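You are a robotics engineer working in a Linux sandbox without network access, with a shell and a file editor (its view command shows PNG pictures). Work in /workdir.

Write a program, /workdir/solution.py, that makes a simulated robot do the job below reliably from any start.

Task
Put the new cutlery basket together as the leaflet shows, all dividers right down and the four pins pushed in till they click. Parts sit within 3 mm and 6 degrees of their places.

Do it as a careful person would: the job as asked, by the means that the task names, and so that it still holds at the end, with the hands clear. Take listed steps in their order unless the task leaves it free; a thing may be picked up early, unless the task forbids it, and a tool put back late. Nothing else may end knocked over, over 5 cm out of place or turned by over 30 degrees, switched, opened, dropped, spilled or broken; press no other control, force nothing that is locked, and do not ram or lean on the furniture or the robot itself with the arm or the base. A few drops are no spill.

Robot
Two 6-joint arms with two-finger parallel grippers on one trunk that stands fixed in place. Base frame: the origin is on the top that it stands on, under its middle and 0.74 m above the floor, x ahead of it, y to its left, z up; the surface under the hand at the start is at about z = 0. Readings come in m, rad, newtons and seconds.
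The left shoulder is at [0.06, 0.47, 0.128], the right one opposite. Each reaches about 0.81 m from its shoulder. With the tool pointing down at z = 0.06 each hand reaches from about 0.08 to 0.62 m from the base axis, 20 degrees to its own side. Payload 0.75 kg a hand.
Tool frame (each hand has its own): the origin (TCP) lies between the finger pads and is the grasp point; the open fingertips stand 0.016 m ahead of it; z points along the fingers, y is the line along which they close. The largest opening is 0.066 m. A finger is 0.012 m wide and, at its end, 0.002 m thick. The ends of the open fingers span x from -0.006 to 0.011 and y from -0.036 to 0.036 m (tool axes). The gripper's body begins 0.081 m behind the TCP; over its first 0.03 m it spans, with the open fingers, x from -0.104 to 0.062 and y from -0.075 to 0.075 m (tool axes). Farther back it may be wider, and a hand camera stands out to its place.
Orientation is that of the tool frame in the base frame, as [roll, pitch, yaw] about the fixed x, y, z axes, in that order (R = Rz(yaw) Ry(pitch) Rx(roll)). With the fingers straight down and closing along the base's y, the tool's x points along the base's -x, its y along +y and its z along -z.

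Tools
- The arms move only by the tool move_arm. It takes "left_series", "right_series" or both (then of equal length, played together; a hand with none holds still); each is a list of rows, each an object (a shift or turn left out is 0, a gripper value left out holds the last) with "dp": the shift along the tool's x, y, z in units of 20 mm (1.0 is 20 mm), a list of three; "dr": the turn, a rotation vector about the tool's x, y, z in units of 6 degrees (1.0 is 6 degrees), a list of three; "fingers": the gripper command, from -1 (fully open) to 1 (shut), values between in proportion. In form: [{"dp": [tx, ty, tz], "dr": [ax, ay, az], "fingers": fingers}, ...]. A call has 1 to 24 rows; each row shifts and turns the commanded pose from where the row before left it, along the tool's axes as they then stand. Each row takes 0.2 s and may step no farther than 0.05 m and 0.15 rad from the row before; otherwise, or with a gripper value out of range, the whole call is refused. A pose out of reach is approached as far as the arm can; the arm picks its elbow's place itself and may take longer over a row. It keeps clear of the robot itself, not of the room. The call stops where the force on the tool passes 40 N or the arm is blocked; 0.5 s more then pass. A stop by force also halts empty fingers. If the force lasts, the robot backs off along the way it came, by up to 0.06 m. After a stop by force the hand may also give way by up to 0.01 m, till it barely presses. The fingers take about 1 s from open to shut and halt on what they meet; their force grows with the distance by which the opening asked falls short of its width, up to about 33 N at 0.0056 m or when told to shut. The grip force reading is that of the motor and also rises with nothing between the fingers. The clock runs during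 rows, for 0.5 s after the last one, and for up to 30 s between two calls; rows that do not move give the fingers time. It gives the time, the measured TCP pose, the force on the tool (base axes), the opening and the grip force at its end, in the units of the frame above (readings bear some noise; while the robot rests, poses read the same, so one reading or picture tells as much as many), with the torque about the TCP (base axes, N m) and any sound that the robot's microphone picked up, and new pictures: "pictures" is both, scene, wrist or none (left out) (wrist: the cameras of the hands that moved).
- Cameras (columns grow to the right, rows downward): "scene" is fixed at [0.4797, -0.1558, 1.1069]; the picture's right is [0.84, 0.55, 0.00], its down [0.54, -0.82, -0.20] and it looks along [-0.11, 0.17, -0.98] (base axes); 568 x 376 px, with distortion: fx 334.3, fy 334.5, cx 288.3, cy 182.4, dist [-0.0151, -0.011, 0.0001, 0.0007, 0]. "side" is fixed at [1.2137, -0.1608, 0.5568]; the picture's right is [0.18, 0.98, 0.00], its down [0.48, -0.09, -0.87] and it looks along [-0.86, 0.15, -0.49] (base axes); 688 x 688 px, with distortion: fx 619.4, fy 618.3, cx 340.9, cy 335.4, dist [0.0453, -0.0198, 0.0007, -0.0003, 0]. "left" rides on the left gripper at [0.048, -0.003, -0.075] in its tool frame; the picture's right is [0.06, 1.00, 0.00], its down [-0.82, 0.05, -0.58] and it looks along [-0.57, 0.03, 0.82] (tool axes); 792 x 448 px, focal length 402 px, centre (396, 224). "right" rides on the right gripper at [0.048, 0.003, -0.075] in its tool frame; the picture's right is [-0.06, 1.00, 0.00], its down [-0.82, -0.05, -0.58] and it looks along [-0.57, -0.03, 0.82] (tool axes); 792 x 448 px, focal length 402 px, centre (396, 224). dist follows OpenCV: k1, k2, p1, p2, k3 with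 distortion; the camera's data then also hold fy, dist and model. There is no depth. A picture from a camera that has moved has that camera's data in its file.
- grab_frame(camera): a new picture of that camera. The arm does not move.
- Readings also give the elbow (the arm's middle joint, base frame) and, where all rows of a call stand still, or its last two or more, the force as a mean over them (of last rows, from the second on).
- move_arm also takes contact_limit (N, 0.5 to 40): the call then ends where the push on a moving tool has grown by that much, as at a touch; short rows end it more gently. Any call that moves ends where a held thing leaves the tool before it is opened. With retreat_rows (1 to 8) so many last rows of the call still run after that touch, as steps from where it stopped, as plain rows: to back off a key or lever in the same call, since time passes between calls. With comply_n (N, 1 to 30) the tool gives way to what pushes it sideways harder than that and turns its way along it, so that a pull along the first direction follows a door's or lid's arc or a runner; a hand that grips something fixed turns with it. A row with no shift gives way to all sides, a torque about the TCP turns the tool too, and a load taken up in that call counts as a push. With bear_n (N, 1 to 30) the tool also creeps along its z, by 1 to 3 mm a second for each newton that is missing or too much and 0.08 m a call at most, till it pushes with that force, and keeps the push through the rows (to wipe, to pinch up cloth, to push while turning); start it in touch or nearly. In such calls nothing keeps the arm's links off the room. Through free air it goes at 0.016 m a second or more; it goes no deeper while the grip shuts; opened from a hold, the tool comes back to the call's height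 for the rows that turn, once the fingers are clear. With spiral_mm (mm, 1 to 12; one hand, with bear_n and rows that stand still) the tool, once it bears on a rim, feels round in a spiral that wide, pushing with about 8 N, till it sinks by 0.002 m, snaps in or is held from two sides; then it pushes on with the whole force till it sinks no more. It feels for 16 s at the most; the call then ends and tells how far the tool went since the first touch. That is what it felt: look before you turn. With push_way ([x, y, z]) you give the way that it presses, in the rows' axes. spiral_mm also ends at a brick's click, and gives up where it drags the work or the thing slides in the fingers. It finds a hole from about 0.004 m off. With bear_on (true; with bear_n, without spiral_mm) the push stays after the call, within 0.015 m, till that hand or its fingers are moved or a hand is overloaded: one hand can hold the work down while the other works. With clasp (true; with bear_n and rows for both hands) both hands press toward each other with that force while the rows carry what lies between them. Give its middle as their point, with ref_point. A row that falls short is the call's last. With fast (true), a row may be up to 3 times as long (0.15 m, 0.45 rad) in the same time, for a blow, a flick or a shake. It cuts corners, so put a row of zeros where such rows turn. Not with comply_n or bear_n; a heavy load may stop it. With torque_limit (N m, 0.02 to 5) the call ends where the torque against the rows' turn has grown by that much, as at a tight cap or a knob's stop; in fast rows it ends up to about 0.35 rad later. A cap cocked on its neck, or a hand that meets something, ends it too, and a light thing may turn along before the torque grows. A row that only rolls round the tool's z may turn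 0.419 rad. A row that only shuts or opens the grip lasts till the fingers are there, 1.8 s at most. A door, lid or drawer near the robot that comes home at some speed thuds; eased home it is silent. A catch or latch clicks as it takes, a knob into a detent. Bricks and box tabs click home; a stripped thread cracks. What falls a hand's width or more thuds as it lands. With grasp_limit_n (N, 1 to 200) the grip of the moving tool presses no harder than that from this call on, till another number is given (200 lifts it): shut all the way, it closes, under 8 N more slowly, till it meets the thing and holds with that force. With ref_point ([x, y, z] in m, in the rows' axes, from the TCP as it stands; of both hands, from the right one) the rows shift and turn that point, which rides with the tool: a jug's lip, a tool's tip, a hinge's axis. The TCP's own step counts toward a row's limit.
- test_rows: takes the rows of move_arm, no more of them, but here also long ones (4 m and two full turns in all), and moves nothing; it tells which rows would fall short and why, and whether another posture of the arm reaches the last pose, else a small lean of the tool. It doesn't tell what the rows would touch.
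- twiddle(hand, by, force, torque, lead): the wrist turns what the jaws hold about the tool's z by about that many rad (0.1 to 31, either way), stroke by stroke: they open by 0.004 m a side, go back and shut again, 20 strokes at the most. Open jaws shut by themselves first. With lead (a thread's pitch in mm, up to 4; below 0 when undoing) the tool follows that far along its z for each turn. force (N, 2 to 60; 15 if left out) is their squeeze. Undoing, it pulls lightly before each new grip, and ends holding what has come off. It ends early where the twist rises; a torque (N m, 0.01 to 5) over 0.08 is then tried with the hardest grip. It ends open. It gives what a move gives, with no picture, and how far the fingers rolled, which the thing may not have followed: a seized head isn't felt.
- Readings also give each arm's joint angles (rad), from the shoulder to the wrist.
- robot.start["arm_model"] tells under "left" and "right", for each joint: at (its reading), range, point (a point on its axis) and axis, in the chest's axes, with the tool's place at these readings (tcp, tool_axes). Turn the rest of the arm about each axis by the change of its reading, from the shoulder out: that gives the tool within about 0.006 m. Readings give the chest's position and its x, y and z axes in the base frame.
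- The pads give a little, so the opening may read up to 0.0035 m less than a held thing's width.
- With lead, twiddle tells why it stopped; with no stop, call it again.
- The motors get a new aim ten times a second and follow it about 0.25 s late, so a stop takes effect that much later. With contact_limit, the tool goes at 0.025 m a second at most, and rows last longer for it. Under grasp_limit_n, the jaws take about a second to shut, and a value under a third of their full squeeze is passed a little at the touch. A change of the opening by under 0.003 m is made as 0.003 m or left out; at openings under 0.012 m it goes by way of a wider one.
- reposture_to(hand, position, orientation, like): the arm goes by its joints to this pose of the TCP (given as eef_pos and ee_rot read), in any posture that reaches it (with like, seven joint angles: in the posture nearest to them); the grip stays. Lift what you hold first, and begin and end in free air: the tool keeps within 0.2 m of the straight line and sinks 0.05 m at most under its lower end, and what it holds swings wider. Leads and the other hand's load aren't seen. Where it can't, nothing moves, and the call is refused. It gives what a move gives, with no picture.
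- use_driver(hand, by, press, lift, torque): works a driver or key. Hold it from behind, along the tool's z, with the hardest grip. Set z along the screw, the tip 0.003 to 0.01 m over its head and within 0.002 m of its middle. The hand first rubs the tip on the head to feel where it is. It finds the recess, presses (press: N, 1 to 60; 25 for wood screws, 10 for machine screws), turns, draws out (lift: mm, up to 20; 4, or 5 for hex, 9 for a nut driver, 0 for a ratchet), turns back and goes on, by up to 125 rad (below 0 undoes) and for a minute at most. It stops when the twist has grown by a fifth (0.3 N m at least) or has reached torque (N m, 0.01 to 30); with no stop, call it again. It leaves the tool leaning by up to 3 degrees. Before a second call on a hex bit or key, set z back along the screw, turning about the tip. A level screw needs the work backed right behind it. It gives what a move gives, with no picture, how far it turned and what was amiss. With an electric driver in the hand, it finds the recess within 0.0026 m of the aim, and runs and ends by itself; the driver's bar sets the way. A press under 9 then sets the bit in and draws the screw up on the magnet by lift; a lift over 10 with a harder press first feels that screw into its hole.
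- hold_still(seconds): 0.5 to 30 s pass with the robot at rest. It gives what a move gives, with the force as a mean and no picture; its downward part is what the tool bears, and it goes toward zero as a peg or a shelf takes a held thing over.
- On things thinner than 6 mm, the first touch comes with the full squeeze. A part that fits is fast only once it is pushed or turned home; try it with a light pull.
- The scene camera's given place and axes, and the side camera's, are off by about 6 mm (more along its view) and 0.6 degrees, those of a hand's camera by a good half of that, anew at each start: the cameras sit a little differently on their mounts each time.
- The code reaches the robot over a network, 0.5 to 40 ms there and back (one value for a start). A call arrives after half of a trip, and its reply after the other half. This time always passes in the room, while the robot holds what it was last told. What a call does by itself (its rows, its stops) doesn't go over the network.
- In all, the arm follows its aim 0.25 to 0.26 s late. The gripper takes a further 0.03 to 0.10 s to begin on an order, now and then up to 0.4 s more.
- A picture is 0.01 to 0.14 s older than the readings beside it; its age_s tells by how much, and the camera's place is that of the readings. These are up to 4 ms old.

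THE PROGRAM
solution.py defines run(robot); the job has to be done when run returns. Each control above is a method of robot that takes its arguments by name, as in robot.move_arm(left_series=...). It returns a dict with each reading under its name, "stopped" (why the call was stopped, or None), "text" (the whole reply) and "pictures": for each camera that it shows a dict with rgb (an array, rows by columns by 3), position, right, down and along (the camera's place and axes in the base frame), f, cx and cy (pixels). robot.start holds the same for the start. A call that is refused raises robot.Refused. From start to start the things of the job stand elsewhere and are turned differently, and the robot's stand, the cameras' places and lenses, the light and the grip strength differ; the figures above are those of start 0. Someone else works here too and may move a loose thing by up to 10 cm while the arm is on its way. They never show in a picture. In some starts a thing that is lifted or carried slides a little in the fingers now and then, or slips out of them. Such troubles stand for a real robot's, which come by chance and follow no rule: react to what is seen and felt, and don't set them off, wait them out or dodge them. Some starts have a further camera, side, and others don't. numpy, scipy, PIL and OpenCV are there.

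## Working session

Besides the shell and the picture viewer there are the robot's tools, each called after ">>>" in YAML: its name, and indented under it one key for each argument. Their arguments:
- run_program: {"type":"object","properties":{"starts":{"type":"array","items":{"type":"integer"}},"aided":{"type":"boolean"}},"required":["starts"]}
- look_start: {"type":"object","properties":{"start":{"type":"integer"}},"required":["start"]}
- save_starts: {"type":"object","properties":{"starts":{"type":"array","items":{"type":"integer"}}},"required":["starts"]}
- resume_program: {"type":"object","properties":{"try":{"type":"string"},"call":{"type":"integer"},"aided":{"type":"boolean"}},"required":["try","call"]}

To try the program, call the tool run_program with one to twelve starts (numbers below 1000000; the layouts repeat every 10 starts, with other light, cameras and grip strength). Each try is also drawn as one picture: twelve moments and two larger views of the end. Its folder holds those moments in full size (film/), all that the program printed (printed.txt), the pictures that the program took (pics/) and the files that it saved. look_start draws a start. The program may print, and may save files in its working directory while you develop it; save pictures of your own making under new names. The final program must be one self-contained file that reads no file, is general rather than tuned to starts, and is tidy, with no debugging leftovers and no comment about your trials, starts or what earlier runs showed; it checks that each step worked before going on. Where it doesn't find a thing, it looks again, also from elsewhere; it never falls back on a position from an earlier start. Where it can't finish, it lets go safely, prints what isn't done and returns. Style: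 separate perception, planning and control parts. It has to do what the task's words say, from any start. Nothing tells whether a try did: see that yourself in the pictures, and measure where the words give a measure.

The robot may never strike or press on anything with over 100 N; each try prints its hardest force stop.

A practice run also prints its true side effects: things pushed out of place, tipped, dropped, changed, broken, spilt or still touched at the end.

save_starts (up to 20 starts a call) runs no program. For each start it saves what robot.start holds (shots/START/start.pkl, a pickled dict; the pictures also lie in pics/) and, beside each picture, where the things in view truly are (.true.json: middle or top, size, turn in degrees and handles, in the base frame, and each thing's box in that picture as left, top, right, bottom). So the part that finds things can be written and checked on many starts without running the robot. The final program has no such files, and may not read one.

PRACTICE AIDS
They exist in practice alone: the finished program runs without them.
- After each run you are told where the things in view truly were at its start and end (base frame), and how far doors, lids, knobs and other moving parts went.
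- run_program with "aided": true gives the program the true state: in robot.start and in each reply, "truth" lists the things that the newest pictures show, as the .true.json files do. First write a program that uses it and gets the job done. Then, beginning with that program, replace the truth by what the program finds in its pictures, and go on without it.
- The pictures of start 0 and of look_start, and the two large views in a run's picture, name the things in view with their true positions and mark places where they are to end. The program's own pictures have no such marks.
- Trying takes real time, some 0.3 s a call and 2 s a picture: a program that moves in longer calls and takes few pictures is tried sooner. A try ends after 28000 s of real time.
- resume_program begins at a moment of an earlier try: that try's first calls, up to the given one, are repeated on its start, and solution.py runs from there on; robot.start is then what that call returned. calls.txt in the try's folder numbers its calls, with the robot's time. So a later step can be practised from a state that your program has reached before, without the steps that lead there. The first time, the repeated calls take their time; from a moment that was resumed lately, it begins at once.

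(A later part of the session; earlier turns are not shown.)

```bash
cd /workdir; python3 -c "
import cv2,numpy as np,glob
im=cv2.imread('shots/2/pics/000_side.png')
cv2.imwrite('/tmp/m.png',cv2.resize(im[130:640,0:570],None,fx=3,fy=3,interpolation=cv2.INTER_CUBIC))
"; python3 -c "import cv2,scipy,numpy;print(cv2.__version__,scipy.__version__,numpy.__version__)"; python3 -c "import mujoco" ; python3 -c "import matplotlib"
```

```text
4.12.0 1.16.1 2.3.5Traceback (most recent call last):
  File "<string>", line 1, in <module>
    import matplotlib
ModuleNotFoundError: No module named 'matplotlib'
```

View /tmp/m.png

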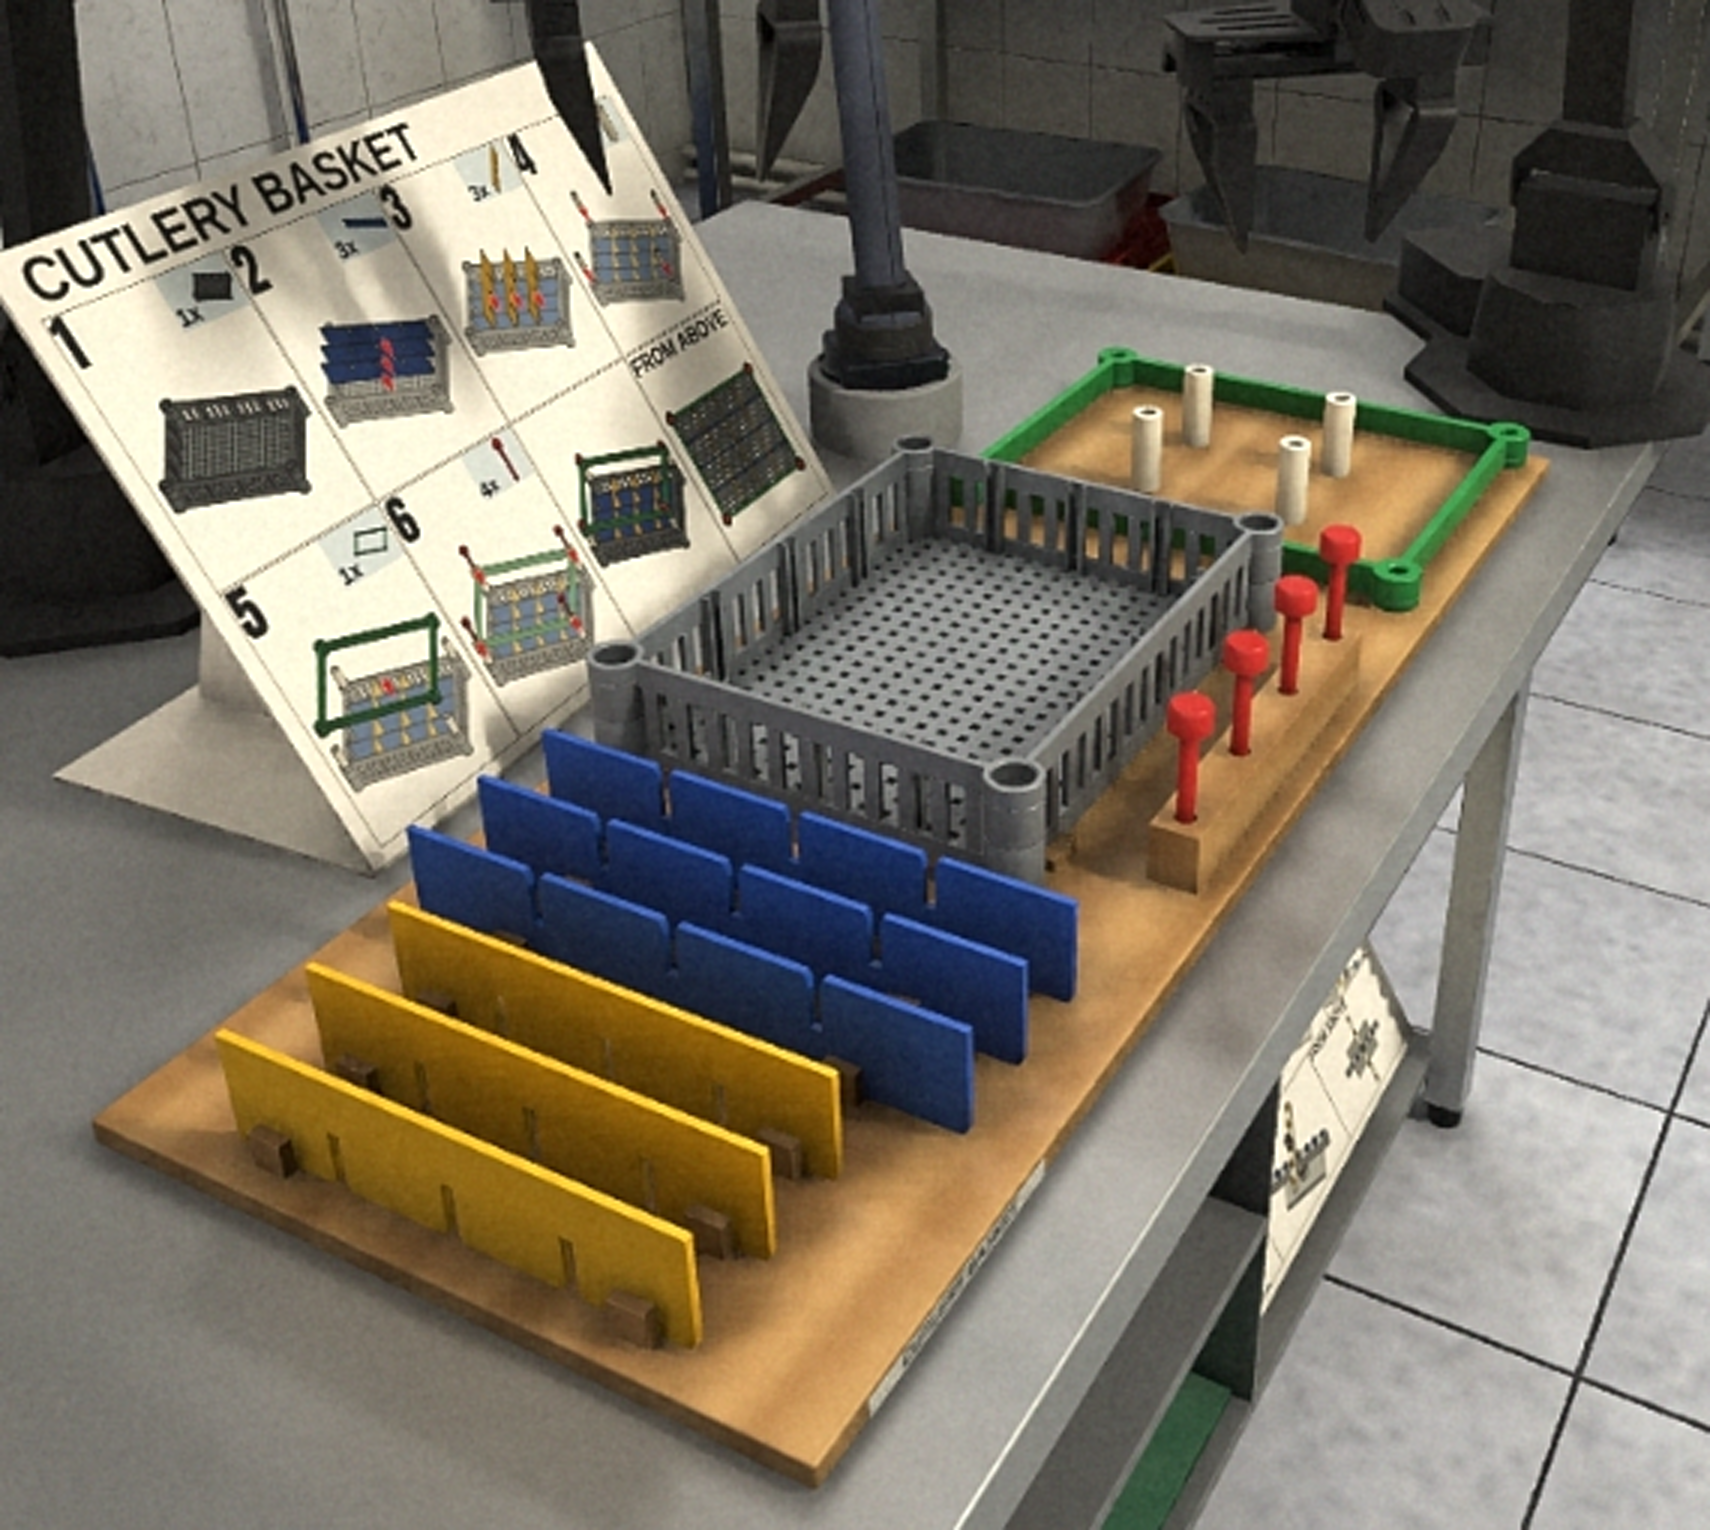

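```bash
mkdir -p /workdir/dev; cd /workdir; cat > dev/base0.py <<'E'
import numpy as np, cv2, pickle
from scipy.spatial.transform import Rotation as Rot
np.set_printoptions(precision=4,suppress=True,linewidth=160)
def pose(r,h): return np.array(r[h+'_eef_pos']),Rot.from_euler('xyz',r[h+'_ee_rot']).as_matrix()
def Rz(a): return Rot.from_rotvec([0,0,np.radians(a)]).as_matrix()
def Ry(a): return Rot.from_rotvec([0,np.radians(a),0]).as_matrix()
DOWN=np.diag([-1.,1,-1])
def tool(yaw,tilt=0):
    # yaw: way the camera looks; tilt: fingers lean that way
    return Rz(yaw)@Ry(-tilt)@DOWN
class Arm:
    def __init__(s,robot,h):
        s.r=robot;s.h=h;s.p,s.R=pose(robot.start,h);s.last=robot.start
    def rows(s,p,R,step=0.03,ang=0.12):
        rv=Rot.from_matrix(s.R.T@R).as_rotvec()
        n=max(1,int(np.ceil(max(np.linalg.norm(p-s.p)/step,np.linalg.norm(rv)/ang))))
        out=[];Rc=s.R
        for i in range(n):
            out.append({'dp':(Rc.T@(p-s.p)/n/0.02).tolist(),'dr':(rv/n/np.radians(6)).tolist()})
            Rc=Rc@Rot.from_rotvec(rv/n).as_matrix()
        return out
    def go(s,p,R=None,pic=None,fromread=False,**k):
        p=np.array(p,float);R=s.R if R is None else R
        if fromread: s.p,s.R=pose(s.last,s.h)
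        rows=s.rows(p,R)
        while rows:
            kw=dict(k)
            if pic and len(rows)<=24: kw['pictures']=pic
            r=s.r.move_arm(**{s.h+'_series':rows[:24]},**kw);rows=rows[24:]
        s.p,s.R=p,R;s.last=r;s.show(r);return r
    def show(s,r):
        mp,mR=pose(r,s.h)
        print(s.h,'t',r['t'],'cmd',s.p,'err mm',(mp-s.p)*1000,'deg',np.degrees(Rot.from_matrix(mR@s.R.T).as_rotvec()),'F',r[s.h+'_force'],'q',r[s.h+'_joint angles'],r['stopped'])
E
cat dev/base0.py > solution.py; cat >> solution.py <<'E'
def run(robot):
    L=Arm(robot,'left');R=Arm(robot,'right')
    log=[]
    for i in range(3):
        r=robot.move_arm(left_series=[{'dp':[0,0,0]}]*2);L.show(r)
    print(r['text'])
    for i in range(3):
        r=L.go(L.p+[0,0,0.01])
    for i in range(4):
        r=L.go(L.p+[0.001,0,0.0])
    for i in range(4):
        r=L.go(L.p+[-0.001,0,0.0])
    log.append(L.go([0.30,0.05,0.2],tool(-45),pic='wrist'))
    log.append(L.go([0.33,-0.03,0.12],tool(-45),pic='wrist'))
    log.append(L.go([0.33,-0.03,0.2],tool(-135),pic='wrist'))
    log.append(L.go([0.30,-0.10,0.22],tool(-135,15),pic='wrist'))
    log.append(L.go([0.33,0.05,0.2],tool(-45)))
    log.append(L.go([0.33,0.13,0.11],tool(-45),pic='wrist'))
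    log.append(L.go([0.38,0.12,0.13],tool(-45),pic='wrist'))
    log.append(L.go([0.16,0.19,0.2],tool(-90),pic='wrist'))
    log.append(L.go([0.16,0.19,0.1],tool(-90),pic='both'))
    log.append(L.go([0.2,0.25,0.25],tool(-45)))
    print(log[-1]['text'])
    log.append(R.go([0.45,-0.5,0.3],tool(0)))
    log.append(R.go([0.5,-0.25,0.25],tool(45),pic='wrist'))
    log.append(R.go([0.5,-0.16,0.11],tool(45),pic='wrist'))
    log.append(R.go([0.5,-0.16,0.2],tool(45)))
    log.append(R.go([0.35,-0.046,0.2],tool(45),pic='wrist'))
    log.append(R.go([0.35,-0.046,0.10],tool(45),pic='both'))
    print(log[-1].keys(), log[-1].get('truth'))
    pickle.dump(log,open('log.pkl','wb'))
E
```

```text
(no output)
```

>>> run_program:
  starts: [1]
  aided: true

```text
start 1: the program ran to its end; ended at 38 s after 30 calls; force stops 0; side effects: none; picture: runs/002_start1/film.png
truly, at the start (base frame, m): long divider middle [0.506, -0.159, 0.037], turned -135.0 degrees; long divider middle [0.535, -0.189, 0.037], turned -135.0 degrees; long divider middle [0.565, -0.219, 0.037], turned -135.0 degrees; short divider middle [0.595, -0.248, 0.037], turned -135.0 degrees; short divider middle [0.624, -0.278, 0.037], turned -135.0 degrees; short divider middle [0.654, -0.308, 0.037], turned -135.0 degrees; basket rim middle [0.161, 0.186, 0.022], turned -135.0 degrees; corner post middle [0.221, 0.193, 0.037], turned 135.0 degrees; corner post middle [0.154, 0.126, 0.037], turned 135.0 degrees; corner post middle [0.167, 0.246, 0.037], turned 135.0 degrees; corner post middle [0.1, 0.179, 0.037], turned 135.0 degrees; locking pin middle [0.53, 0.007, 0.056], turned 135.0 degrees; locking pin middle [0.488, 0.049, 0.056], turned 135.0 degrees; locking pin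 middle [0.445, 0.092, 0.056], turned 135.0 degrees; locking pin middle [0.403, 0.134, 0.056], turned 135.0 degrees; basket bottom middle [0.35, -0.046, 0.042], turned 135.0 degrees
truly, at the end (base frame, m): long divider middle [0.506, -0.159, 0.037], turned -135.0 degrees; long divider middle [0.535, -0.189, 0.037], turned -135.0 degrees; long divider middle [0.565, -0.219, 0.037], turned -135.0 degrees; short divider middle [0.595, -0.248, 0.037], turned -135.0 degrees; short divider middle [0.624, -0.278, 0.037], turned -135.0 degrees; short divider middle [0.654, -0.308, 0.037], turned -135.0 degrees; basket rim middle [0.161, 0.186, 0.022], turned -135.0 degrees; corner post middle [0.221, 0.193, 0.037], turned 135.0 degrees; corner post middle [0.154, 0.126, 0.037], turned 135.0 degrees; corner post middle [0.167, 0.246, 0.037], turned 135.0 degrees; corner post middle [0.1, 0.179, 0.037], turned 135.0 degrees; locking pin middle [0.53, 0.007, 0.056], turned 135.0 degrees; locking pin middle [0.488, 0.049, 0.056], turned 135.0 degrees; locking pin middle [0.445, 0.092, 0.056], turned 135.0 degrees; locking pin middle [0.403, 0.134, 0.056], turned 135.0 degrees; basket bottom middle [0.35, -0.046, 0.042], turned 135.0 degrees
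ce', 'right_moment', 'right_finger_gap', 'right_grip_force', 'right_joint angles', 'right_elbow', "right joints allow a turn about the tool's z of", 'chest position', 'chest axes', 'truth', 'pictures']) [{'name': 'long divider', 'centre': [0.506, -0.159, 0.037], 'size': [0.264, 0.004, 0.05], 'yaw': -135.0, 'tilt': 0, 'foot_top_z': [0.012, 0.062]}, {'name': 'long divider', 'centre': [0.535, -0.189, 0.037], 'size': [0.264, 0.004, 0.05], 'yaw': -135.0, 'tilt': 0, 'foot_top_z': [0.012, 0.062]}, {'name': 'long divider', 'centre': [0.565, -0.219, 0.037], 'size': [0.264, 0.004, 0.05], 'yaw': -135.0, 'tilt': 0, 'foot_top_z': [0.012, 0.062]}, {'name': 'short divider', 'centre': [0.595, -0.248, 0.037], 'size': [0.204, 0.004, 0.05], 'yaw': -135.0, 'tilt': 0, 'foot_top_z': [0.012, 0.062]}, {'name': 'short divider', 'centre': [0.624, -0.278, 0.037], 'size': [0.204, 0.004, 0.05], 'yaw': -135.0, 'tilt': 0, 'foot_top_z': [0.012, 0.062]}, {'name': 'short divider', 'centre': [0.654, -0.308, 0.037], 'size': [0.204, 0.004, 0.05], 'yaw': -135.0, 'tilt': 0, 'foot_top_z': [0.012, 0.062]}, {'name': 'basket rim', 'centre': [0.161, 0.186, 0.022], 'size': [0.297, 0.237, 0.02], 'yaw': -135.0, 'tilt': 0, 'foot_top_z': [0.012, 0.032]}, {'name': 'corner post', 'centre': [0.221, 0.193, 0.037], 'size': [0.018, 0.018, 0.05], 'yaw': 135.0, 'tilt': 0, 'foot_top_z': [0.012, 0.062]}, {'name': 'corner post', 'centre': [0.154, 0.126, 0.037], 'size': [0.018, 0.018, 0.05], 'yaw': 135.0, 'tilt': 0, 'foot_top_z': [0.012, 0.062]}, {'name': 'corner post', 'centre': [0.167, 0.246, 0.037], 'size': [0.018, 0.018, 0.05], 'yaw': 135.0, 'tilt': 0, 'foot_top_z': [0.012, 0.062]}, {'name': 'corner post', 'centre': [0.1, 0.179, 0.037], 'size': [0.018, 0.018, 0.05], 'yaw': 135.0, 'tilt': 0, 'foot_top_z': [0.012, 0.062]}, {'name':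 'locking pin', 'centre': [0.53, 0.007, 0.056], 'size': [0.02, 0.02, 0.088], 'yaw': 135.0, 'tilt': 0, 'foot_top_z': [0.012, 0.1]}, {'name': 'locking pin', 'centre': [0.488, 0.049, 0.056], 'size': [0.02, 0.02, 0.088], 'yaw': 135.0, 'tilt': 0, 'foot_top_z': [0.012, 0.1]}, {'name': 'locking pin', 'centre': [0.445, 0.092, 0.056], 'size': [0.02, 0.02, 0.088], 'yaw': 135.0, 'tilt': 0, 'foot_top_z': [0.012, 0.1]}, {'name': 'locking pin', 'centre': [0.403, 0.134, 0.056], 'size': [0.02, 0.02, 0.088], 'yaw': 135.0, 'tilt': 0, 'foot_top_z': [0.012, 0.1]}, {'name': 'basket bottom', 'centre': [0.35, -0.046, 0.042], 'size': [0.297, 0.237, 0.06], 'yaw': 135.0, 'tilt': 0, 'foot_top_z': [0.012, 0.072]}]
```

```bash
cd /workdir/runs/002_start1; ls . pics; head -c 9000 printed.txt; head -5 calls.txt
```

```text
.:
calls.txt
film
film.png
log.pkl
pics
printed.txt
solution.py

pics:
000_left.json
000_left.png
000_right.json
000_right.png
000_scene.json
000_scene.png
000_side.json
000_side.png
017_left.json
017_left.png
018_left.json
018_left.png
019_left.json
019_left.png
021_left.json
021_left.png
023_left.json
023_left.png
025_left.json
025_left.png
026_left.json
026_left.png
027_left.json
027_left.png
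027_scene.json
027_scene.png
030_right.json
030_right.png
032_right.json
032_right.png
034_right.json
034_right.png
036_right.json
036_right.png
036_scene.json
036_scene.png
left t 1.0 cmd [0.3101 0.1702 0.2721] err mm [-0.3  0.4  0.1] deg [ 0.0579  0.1143 -0.058 ] F [-2.9, 3.1, -3.7] q [0.874, 0.134, 0.0, 1.255, 0.002, 1.775, 0.869] None
left t 1.9 cmd [0.3101 0.1702 0.2721] err mm [-0.3  0.4  0.1] deg [ 0.0579  0.1143 -0.058 ] F [-3.0, 3.1, -2.9] q [0.874, 0.134, 0.0, 1.255, 0.002, 1.775, 0.869] None
left t 2.9 cmd [0.3101 0.1702 0.2721] err mm [-0.3  0.3  0.2] deg [ 0.0579  0.1143 -0.058 ] F [-2.6, 2.7, -2.5] q [0.874, 0.134, 0.0, 1.255, 0.002, 1.775, 0.869] None
t: 2.9
left_eef_pos: [0.3098, 0.1705, 0.2723]
left_ee_rot: [3.126, -0.014, 3.136]
left_force: [-2.6, 2.7, -2.5]
left_mean force: [-2.31, 3.0, -2.69]
left_moment: [-0.14, -0.02, -0.03]
left_finger_gap: 0.066
left_grip_force: 0.0
left_joint angles: [0.874, 0.134, 0.0, 1.255, 0.002, 1.775, 0.869]
left_elbow: [0.1229, 0.3939, 0.417]
right_eef_pos: [0.3289, -0.7151, 0.2504]
right_ee_rot: [3.124, -0.023, 3.136]
right_force: [0.5, -0.6, 0.7]
right_mean force: [0.69, -0.39, 0.09]
right_moment: [0.0, -0.08, 0.04]
right_finger_gap: 0.066
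right_grip_force: 0.0
right_joint angles: [-0.738, 0.037, 0.0, 1.452, -0.003, 1.681, -0.733]
right_elbow: [0.1121, -0.5171, 0.426]
left joints allow a turn about the tool's z of: [3.84, -2.094]
chest position: [0.0, 0.0, 0.128]
chest axes: [[1.0, 0.0, 0.0], [0.0, 1.0, 0.0], [0.0, 0.0, 1.0]]
left t 3.6 cmd [0.3101 0.1702 0.2821] err mm [-1.8  1.6  0.7] deg [ 0.      0.     -0.0573] F [-5.9, 7.2, -4.6] q [0.874, 0.134, 0.0, 1.218, 0.002, 1.808, 0.869] None
left t 4.3 cmd [0.3101 0.1702 0.2921] err mm [-2.4  2.6  1.8] deg [ 0.      0.     -0.0573] F [-6.5, 7.1, -6.3] q [0.874, 0.14, 0.0, 1.171, 0.002, 1.85, 0.869] None
left t 5.0 cmd [0.3101 0.1702 0.3021] err mm [-2.   2.4  1.7] deg [ 0.      0.     -0.0573] F [-6.4, 7.9, -6.5] q [0.874, 0.152, 0.0, 1.121, 0.002, 1.888, 0.869] None
left t 5.8 cmd [0.3111 0.1702 0.3021] err mm [-2.7  2.1  1.9] deg [ 0.      0.     -0.0573] F [-6.9, 7.7, -6.8] q [0.874, 0.154, 0.0, 1.117, 0.002, 1.89, 0.869] None
left t 6.6 cmd [0.3121 0.1702 0.3021] err mm [-3.   1.3  0.9] deg [ 0.0579  0.1143 -0.058 ] F [-6.8, 6.0, -5.4] q [0.874, 0.157, 0.0, 1.115, 0.002, 1.888, 0.869] None
left t 7.4 cmd [0.3131 0.1702 0.3021] err mm [-3.1  0.6  0.2] deg [ 0.0579  0.1143 -0.058 ] F [-7.6, 7.1, -6.5] q [0.874, 0.162, 0.0, 1.112, 0.002, 1.888, 0.869] None
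left t 8.1 cmd [0.3141 0.1702 0.3021] err mm [-3.3  0.3  0.6] deg [-0.0573  0.0003 -0.0566] F [-7.6, 7.0, -7.7] q [0.873, 0.164, 0.0, 1.108, 0.002, 1.888, 0.867] None
left t 8.8 cmd [0.3131 0.1702 0.3021] err mm [-2.2  0.3  0.7] deg [-0.0573  0.0003 -0.0566] F [-4.2, 4.2, -3.0] q [0.873, 0.164, 0.0, 1.108, 0.002, 1.888, 0.867] None
left t 9.6 cmd [0.3121 0.1702 0.3021] err mm [-1.2  0.2  0.7] deg [-0.0573  0.0003 -0.0566] F [-2.1, 2.9, -2.6] q [0.873, 0.164, 0.0, 1.108, 0.002, 1.888, 0.867] None
left t 10.3 cmd [0.3111 0.1702 0.3021] err mm [-0.2  0.2  0.7] deg [-0.0573  0.0003 -0.0566] F [-2.7, 2.7, -2.4] q [0.873, 0.164, 0.0, 1.108, 0.002, 1.888, 0.867] None
left t 11.0 cmd [0.3101 0.1702 0.3021] err mm [0.8 0.2 0.8] deg [-0.0573  0.0003 -0.0566] F [-0.8, 1.2, -0.9] q [0.873, 0.164, 0.0, 1.107, 0.002, 1.89, 0.867] None
left t 13.0 cmd [0.3  0.05 0.2 ] err mm [-0.2  4.4  1.6] deg [0.3075 0.0189 0.9052] F [-5.7, 11.4, -4.2] q [1.049, 0.442, 0.0, 1.038, -0.002, 1.667, 0.278] None
left t 14.3 cmd [ 0.33 -0.03  0.12] err mm [ 0.1  3.2 -2.5] deg [0.5909 0.1392 0.2166] F [-8.1, 16.0, -3.2] q [1.073, 0.897, 0.0, 0.511, -0.003, 1.745, 0.29] None
left t 15.9 cmd [ 0.33 -0.03  0.2 ] err mm [ -0.9   2.  -59.8] deg [ 0.3914 -0.1873 64.4916] F [-2.3, 2.1, 0.9] q [1.077, 0.998, 0.0, 0.234, -0.003, 1.916, -0.155] None
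left t 16.6 cmd [ 0.3  -0.1   0.22] err mm [ 29.   68.8 -81.7] deg [15.2239 -3.56   64.0142] F [0.3, -1.4, -1.2] q [1.079, 1.012, 0.0, 0.213, -0.002, 1.913, -0.155] None
left t 20.0 cmd [0.33 0.05 0.2 ] err mm [-119.5   11.6  -53.7] deg [15.5631 -3.856  63.5224] F [5.5, -12.3, 0.6] q [1.222, 0.469, 0.0, 1.199, -0.007, 1.737, 1.55] None
left t 21.5 cmd [0.33 0.13 0.11] err mm [-197.8  -11.5  -34. ] deg [15.2484 -4.1822 63.8132] F [3.5, -9.2, -1.6] q [1.356, 0.281, 0.0, 1.742, 0.021, 1.381, 1.682] None
left t 22.5 cmd [0.38 0.12 0.13] err mm [-217.7   28.8  -26.1] deg [14.7952 -3.7772 64.2064] F [2.2, -8.7, -0.5] q [1.262, 0.175, 0.0, 1.794, 0.002, 1.428, 1.602] None
left t 24.8 cmd [0.16 0.19 0.2 ] err mm [-134.7 -193.2  -58. ] deg [14.4229 -5.0122 69.8752] F [0.9, 13.7, -2.7] q [1.611, 0.613, 0.0, 0.97, 0.08, 1.796, 1.274] None
left t 25.6 cmd [0.16 0.19 0.1 ] err mm [-134.7 -193.3   42.1] deg [14.4149 -5.0255 69.7613] F [0.4, 14.2, -3.4] q [1.611, 0.613, 0.0, 0.97, 0.08, 1.796, 1.274] None
left t 27.1 cmd [0.2  0.25 0.25] err mm [-192.3 -244.2   -1.5] deg [13.051  -1.8773 54.026 ] F [2.5, 22.3, -15.1] q [1.646, 0.649, 0.0, 0.538, 0.105, 2.155, 1.855] None
t: 27.1
left_eef_pos: [0.0077, 0.0058, 0.2485]
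left_ee_rot: [2.923, -0.037, -2.976]
left_force: [2.5, 22.3, -15.1]
left_moment: [-2.07, 0.17, 0.08]
left_finger_gap: 0.066
left_grip_force: 0.0
left_joint angles: [1.646, 0.649, 0.0, 0.538, 0.105, 2.155, 1.855]
left_elbow: [0.0428, 0.2419, 0.3311]
left hand out of reach, approached as far as the arm can: row 5 (row 5: joint 5 at its end (1 is at the shoulder); short by 0.01 m and 0.035 rad)
right_eef_pos: [0.3286, -0.715, 0.2505]
right_ee_rot: [3.124, -0.025, 3.136]
right_force: [-0.2, 0.0, -0.2]
right_moment: [0.02, -0.05, 0.01]
right_finger_gap: 0.066
right_grip_force: 0.1
right_joint angles: [-0.738, 0.037, 0.0, 1.452, -0.003, 1.682, -0.733]
right_elbow: [0.1121, -0.5171, 0.426]
left joints allow a turn about the tool's z of: [0.873, -0.698]
chest position: [0.0, 0.0, 0.128]
chest axes: [[1.0, 0.0, 0.0], [0.0, 1.0, 0.0], [0.0, 0.0, 1.0]]
right t 29.5 cmd [ 0.45 -0.5   0.3 ] err mm [-0.6  1.6  0. ] deg [-0.3782  0.2858  0.2068] F [-10.3, 1.1, -6.9] q [-0.068, 0.15, 0.0, 1.138, -0.009, 1.861, -0.077] None
right t 31.8 cmd [ 0.5  -0.25  0.25] err mm [ 1.5  1.2 -7.1] deg [-1.482   0.2226 -0.2659] F [-15.0, -7.2, -8.1] q [0.473, 0.571, 0.0, 0.681, -0.023, 1.906, -0.314] None
right t 33.5 cmd [ 0.5  -0.16  0.11] err mm [ 0.4 -3.4 -2.9] deg [-1.3199 -0.3502  0.1901] F [0.8, -0.7, 2.2] q [0.616, 0.7, 0.0, 0.913, -0.023, 1.539, -0.173] None
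right t 35.0 cmd [ 0.5  -0.16  0.2 ] err mm [-1.1 -3.1 -4. ] deg [-1.4828 -0.1007 -0.3231] F [-17.9, -13.1, -5.6] q [0.618, 0.791, 0.0, 0.443, -0.023, 1.922, -0.171] None
right t 36.9 cmd [ 0.35  -0.046  0.2  ] err mm [  0.3   0.9 -21.3] deg [-2.6985  0.2931  0.3289] F [12.3, 16.6, 4.6] q [0.981, 0.639, 0.0, 0.782, -0.023, 1.763, 0.183] None
right t 38.3 cmd [ 0.35  -0.046  0.1  ] err mm [  0.7  -2.1 -11.4] deg [-1.7647 -0.395   0.4251] F [4.3, 4.2, 1.8] q [0.976, 0.614, 0.0, 1.127, -0.023, 1.424, 0.185] None
dict_keys(['stopped', 'text', 't', 'left_eef_pos', 'left_ee_rot', 'left_force', 'left_moment', 'left_finger_gap', 'left_grip_force', 'left_joint angles', 'left_elbow', 'right_eef_pos', 'right_ee_rot', 'right_force', 'right_moment', 'right_finger_gap', 'right_grip_force', 'right_joint angles', 'right_elbow', "right joints allow a turn about the tool's z of", 'chest position', 'chest axes', 'truth', 'pictures']) [{'name': 'long divider', 'centre': [0.506, -0.159, 0.037], 'size': [0.264, 0.004, 0.05], 'yaw': -135.0, 'tilt': 0, 'foot_top_z': [0.012, 0.062]}, {'name': 'long divider', 'centre': [0.535, -0.189, 0.037], 'size': [0.264, 0.004, 0.05], 'yaw': -135.0, 'tilt': 0, 'foot_top_z': [0.012, 0.062]}, {'name': 'long divider', 'centre': [0.565, -0.219, 0.037], 'size': [0.264, 0.004, 0.05], 'yaw': -135.0, 'tilt': 0, 'foot_top_z': [0.012, 0.062]}, {'name': 'short divider', 'centre': [0.595, -0.248, 0.037], 'size': [0.204, 0.004, 0.05], 'yaw': -135.0, 'tilt': 0, 'foot_top_z': [0.012, 0.062]}, {'name': 'short divider', 'centre': [0.624, -0.278, 0.037], 'size': [0.204, 0.004, 0.05], 'yaw': -135.0, 'tilt': 0, 'foot_top_z': [0.012, 0.062]}, {'name': 'short divider', 'centre': [0.654, -0.308, 0.037], 'size': [0.204, 0.004, 0.05], 'yaw': -135.0, 'tilt': 0, 'foot_top_z': [0.012, 0.062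]}, {'name': 'basket rim', 'centre': [0.161, 0.186, 0.022], 'size': [0.297, 0.237, 0.02], 'yaw': -135.0, 'tilt': 0, 'foot_top_z': [0.012, 0.032]}, {'name': 'corner post', 'centre': [0.221, 0.193, 0.037], 'size': [0.018, 0.018, 0.05], 'yaw': 135.0, 'tilt': 0, 'foot_top_z': [0.012, 0.062]}, {'name': 'corner post', 'centre': [0.154, 0.126, 0.037], 'size': [0.018, 0.018, 0.05], 'yaw': 135.0, 'tilt': 0, 'foot_top_z': [0.012, 0.062]}, {'name': 'corner post', 'centre': [0.167, 0.246, 0.037], 'size': [0.018, 0.018, 0.05], 'yaw': 135.0, 'tilt': 0, 'foot_top_z': [0.012, 0.062]}, {'name': 'corner post', 'centre': [0.1, 0.179, 0.037], 'size': [0.018, 0.018, 0.05], 'yaw': 135.0, 'tilt': 0, 'foot_top_z': [0.012, 0.062]}, {'name': 'locking pin', 'centre': [0.53, 0.007, 0.056], 'size': [0.02, 0.02, 0.088], 'yaw': 135.0, 'tilt': 0, 'foot_top_z': [0.012, 0.1]}, {'name': 'locking pin', 'centre': [0.488, 0.049, 0.056], 'size': [0.02, 0.02, 0.088], 'yaw': 135.0, 'tilt':1 1.0 s move_arm
2 1.9 s move_arm
3 2.9 s move_arm
4 3.6 s move_arm
5 4.3 s move_arm
```

```bash
cd /workdir; cat > mont.py <<'E'
import sys,cv2,numpy as np,os
# mont.py cols scale files...
cols=int(sys.argv[1]);k=float(sys.argv[2]);ims=[]
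for f in sys.argv[3:]:
    im=cv2.imread(f);im=cv2.resize(im,None,fx=k,fy=k,interpolation=cv2.INTER_AREA if k<1 else cv2.INTER_CUBIC)
    cv2.putText(im,os.path.basename(f)[:-4],(5,18),0,0.6,(255,0,255),2);ims.append(im)
H=max(i.shape[0] for i in ims);W=max(i.shape[1] for i in ims)
out=np.zeros((H*((len(ims)+cols-1)//cols),W*cols,3),np.uint8)
for n,i in enumerate(ims): out[n//cols*H:n//cols*H+i.shape[0],n%cols*W:n%cols*W+i.shape[1]]=i
cv2.imwrite('/tmp/m.png',out)
E
cd runs/002_start1/pics; python3 /workdir/mont.py 2 1 017_left.png 018_left.png 019_left.png 025_left.png 030_right.png 032_right.png 034_right.png 036_right.png
```

```text
(no output)
```

View /tmp/m.png

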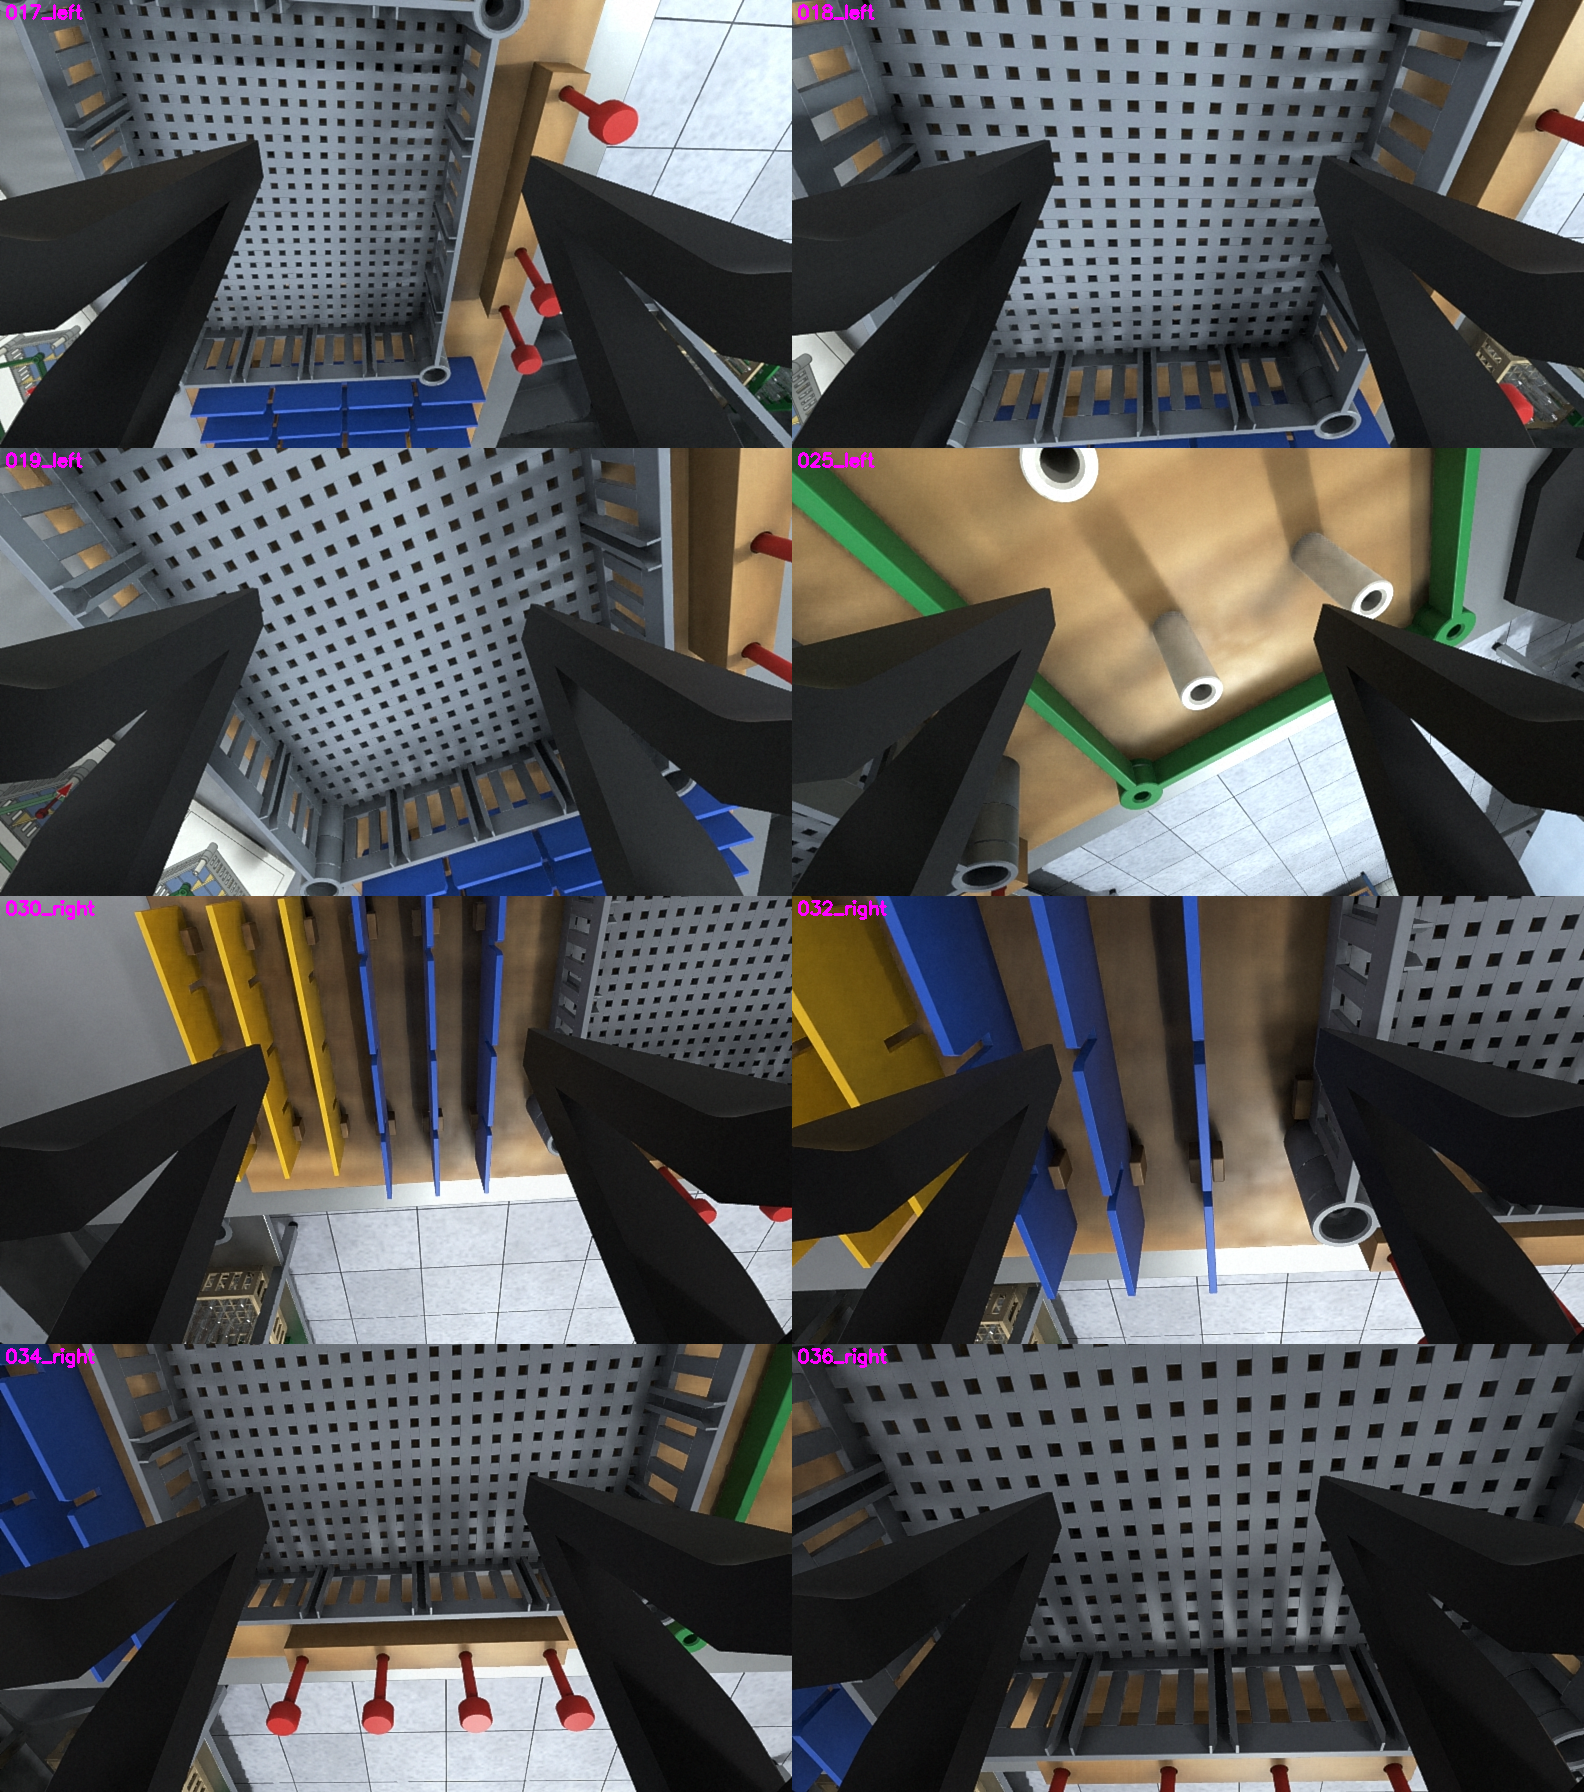

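```bash
cd /workdir; grep -h -o '{"name": "cutlery basket leaflet[^}]*}' shots/*/pics/*.true.json | sort | uniq -c | head -4; ls runs/002_start1/film; python3 -c "
import cv2;print(cv2.imread('runs/002_start1/film.png').shape)"
```

```text
      1 {"name": "cutlery basket leaflet", "centre": [0.197, -0.266, 0.133], "size": [0.42, 0.193, 0.265], "yaw": 139.0, "tilt": 0, "foot_top_z": [0.0, 0.265], "box": [-9, 142, 279, 423]}
      1 {"name": "cutlery basket leaflet", "centre": [0.197, -0.266, 0.133], "size": [0.42, 0.193, 0.265], "yaw": 139.0, "tilt": 0, "foot_top_z": [0.0, 0.265], "box": [0, 0, 319, 179]}
      1 {"name": "cutlery basket leaflet", "centre": [0.197, -0.266, 0.133], "size": [0.42, 0.193, 0.265], "yaw": 139.0, "tilt": 0, "foot_top_z": [0.0, 0.265], "box": [100, 141, 213, 315]}
      1 {"name": "cutlery basket leaflet", "centre": [0.197, -0.266, 0.133], "size": [0.42, 0.193, 0.265], "yaw": 139.0, "tilt": 0, "foot_top_z": [0.0, 0.265]}
00_0s.png
01_5s.png
02_10s.png
03_10s.png
04_16s.png
05_22s.png
06_26s.png
07_32s.png
08_37s.png
09_37s.png
10_38s.png
11_38s.png
(1000, 1280, 3)
```

View /workdir/runs/002_start1/film.png

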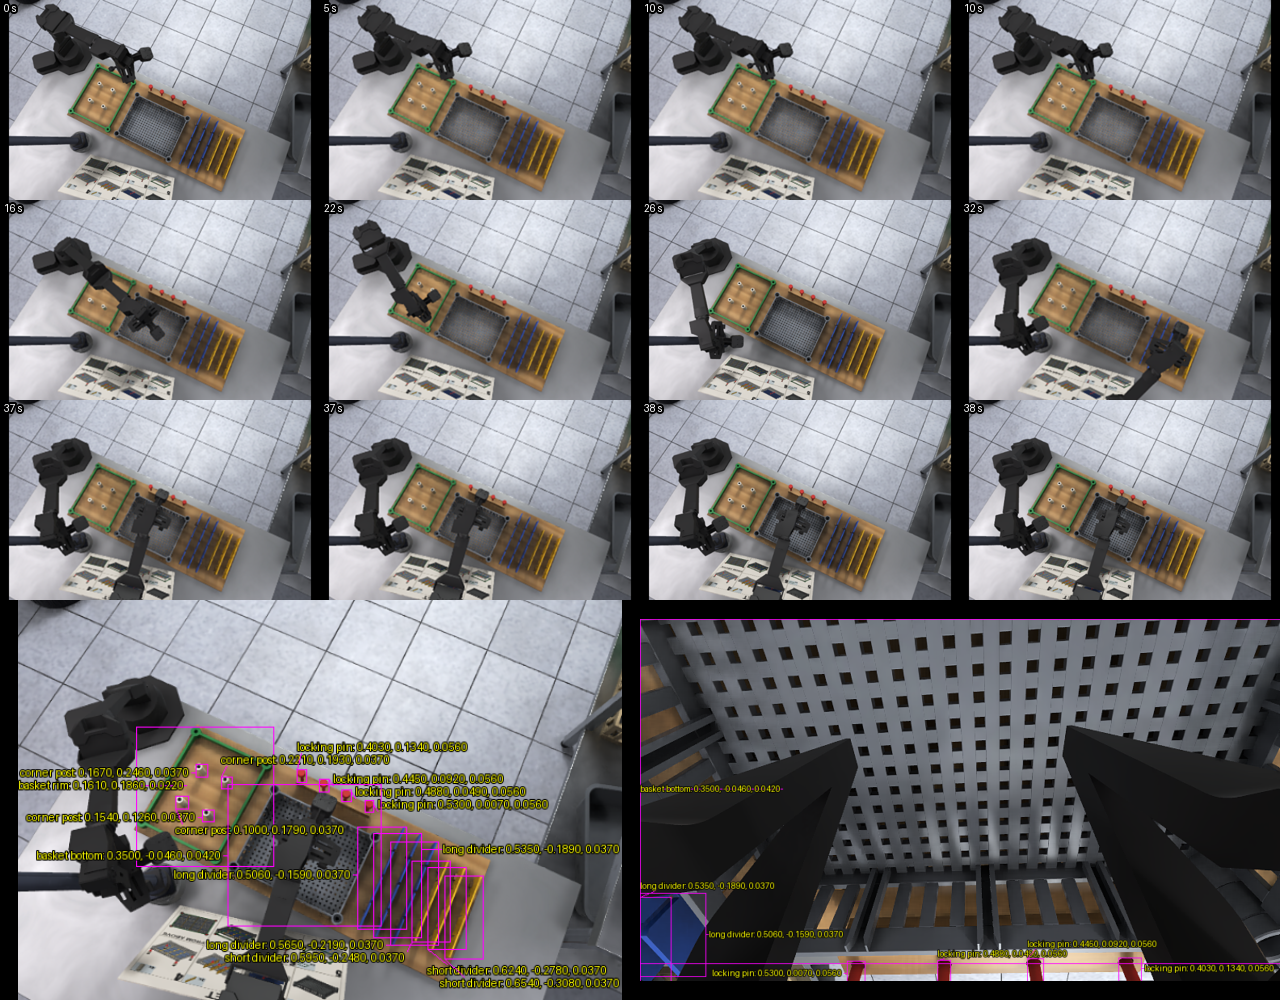

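```bash
cd /workdir; cat > dev/kin0.py <<'E'
import numpy as np
from scipy.spatial.transform import Rotation as Rot
np.set_printoptions(precision=4,suppress=True,linewidth=160)
J6=[0,1,3,4,5,6]
def rotv(v): return Rot.from_rotvec(v).as_matrix()
class Kin:
    def __init__(s,start,h):
        m=start['arm_model'][h];c=np.array(start['chest position'])
        s.at=np.array(m['at'])[J6];s.pt=np.array(m['point'])[J6]+c;s.ax=np.array(m['axis'])[J6];s.ax/=np.linalg.norm(s.ax,axis=1)[:,None]
        s.tcp=np.array(m['tcp'])+c;s.R=Rot.from_matrix(np.array(m['tool_axes']).T).as_matrix()
    def fk(s,q):
        R=np.eye(3);t=np.zeros(3);P=[];A=[]
        for i in range(6):
            P.append(R@s.pt[i]+t);A.append(R@s.ax[i])
            Ri=rotv(s.ax[i]*(q[i]-s.at[i]));t=t+R@(s.pt[i]-Ri@s.pt[i]);R=R@Ri
        p=R@s.tcp+t;P=np.array(P);A=np.array(A)
        return p,R@s.R,np.vstack([np.cross(A,p-P).T,A.T]),P,A
    def ik(s,p,R,q):
        q=np.array(q,float)
        for i in range(30):
            a,b,J,_,_=s.fk(q);e=np.r_[p-a,Rot.from_matrix(R@b.T).as_rotvec()]
            q+=np.linalg.solve(J.T@J+1e-8*np.eye(6),J.T@e)
        return q
E
python3 -c "
import sys;sys.path.insert(0,'dev')
from kin0 import *
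from base0 import *
import pickle
st=pickle.load(open('shots/1/start.pkl','rb'));log=pickle.load(open('runs/002_start1/log.pkl','rb'))
for h in ['left','right']:
    k=Kin(st,h)
    p,R,J,P,A=k.fk(np.zeros(6));print(p,'\n',R,'\n',P,'\n',A)
cm=[([0.45,-0.5,0.3],tool(0)),([0.5,-0.25,0.25],tool(45)),([0.5,-0.16,0.11],tool(45)),([0.5,-0.16,0.2],tool(45)),([0.35,-0.046,0.2],tool(45)),([0.35,-0.046,0.10],tool(45))]
for h,L,cm in [('left',log[:2],[([0.30,0.05,0.2],tool(-45)),([0.33,-0.03,0.12],tool(-45))]),('right',log[-6:],cm)]:
  k=Kin(st,h)
  for r,c in zip(L,cm):
    q=np.array(r[h+'_joint angles'])[J6];p,R,J,_,_=k.fk(q);mp,mR=pose(r,h)
    qc=k.ik(np.array(c[0]),c[1],q)
    print((p-mp)*1000,'qc-q',qc-q,'tau',-J.T@np.r_[r[h+'_force'],r[h+'_moment']])
"
```

```text
[0.1195 0.47   0.9277] 
 [[ 1.      0.001  -0.0008]
 [-0.001   1.     -0.    ]
 [ 0.0008  0.      1.    ]] 
 [[0.06   0.47   0.08  ]
 [0.06   0.47   0.128 ]
 [0.1196 0.47   0.428 ]
 [0.1196 0.47   0.628 ]
 [0.1196 0.4699 0.728 ]
 [0.1196 0.47   0.8327]] 
 [[ 0.      0.     -1.    ]
 [ 0.      1.      0.    ]
 [ 0.      1.     -0.    ]
 [ 0.     -0.     -1.    ]
 [ 0.      1.      0.0001]
 [-0.      0.     -1.    ]]
[ 0.1196 -0.47    0.9279] 
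 [[ 1.     -0.0007 -0.0008]
 [ 0.0007  1.      0.0001]
 [ 0.0008 -0.0001  1.    ]] 
 [[ 0.06   -0.47    0.08  ]
 [ 0.06   -0.47    0.128 ]
 [ 0.1195 -0.47    0.4281]
 [ 0.1196 -0.47    0.6281]
 [ 0.1196 -0.47    0.7282]
 [ 0.1196 -0.47    0.8329]] 
 [[ 0.      0.      1.    ]
 [ 0.0001  1.      0.    ]
 [ 0.0001  1.      0.    ]
 [ 0.0001  0.0001  1.    ]
 [ 0.0001  1.     -0.    ]
 [ 0.      0.0001  1.    ]]
[-0.2214 -0.2501 -0.4397] qc-q [ 0.0026  0.0122 -0.0158  0.0022 -0.001  -0.0126] tau [ 0.4809 -1.2437 -3.6048  0.1214 -2.6963 -0.1194]
[0.4324 0.2783 0.0295] qc-q [ 0.0026  0.0121 -0.0317  0.0032  0.0089 -0.0006] tau [ 0.1467 -1.969  -3.6209 -0.0169 -3.5446  0.1612]
[ 0.0022  0.1691 -0.2626] qc-q [-0.0088 -0.002   0.0018  0.0089 -0.0064 -0.0007] tau [-0.2676 -0.802  -3.0655 -0.2032 -1.9428  0.1297]
[ 0.2019 -0.0104 -0.2961] qc-q [-0.0093 -0.0176  0.0044  0.0227 -0.0024 -0.0087] tau [-0.0376 -1.9827 -3.9275 -0.1008 -3.1871 -0.1014]
[ 0.2198 -0.3011 -0.3627] qc-q [-0.0022 -0.0021 -0.0073  0.0228 -0.0002  0.0005] tau [ 0.4435  1.0546  0.5766  0.2506 -0.0837  0.1126]
[ 0.1207 -0.0828  0.0789] qc-q [-0.0042  0.0191 -0.0507  0.0228  0.0179 -0.0015] tau [ 0.3391 -1.3999 -3.7114  0.0714 -4.3265 -0.0814]
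[-0.0966  0.5965 -0.1441] qc-q [-0.0101 -0.0345 -0.0128  0.0231  0.0056  0.0016] tau [0.2762 1.1955 4.3904 0.2183 3.9542 0.1413]
[ 0.32    0.1492 -0.1799] qc-q [-0.0051 -0.0215 -0.002   0.0231  0.0009 -0.0004] tau [0.4825 1.0225 1.866  0.2517 1.0362 0.1134]
```

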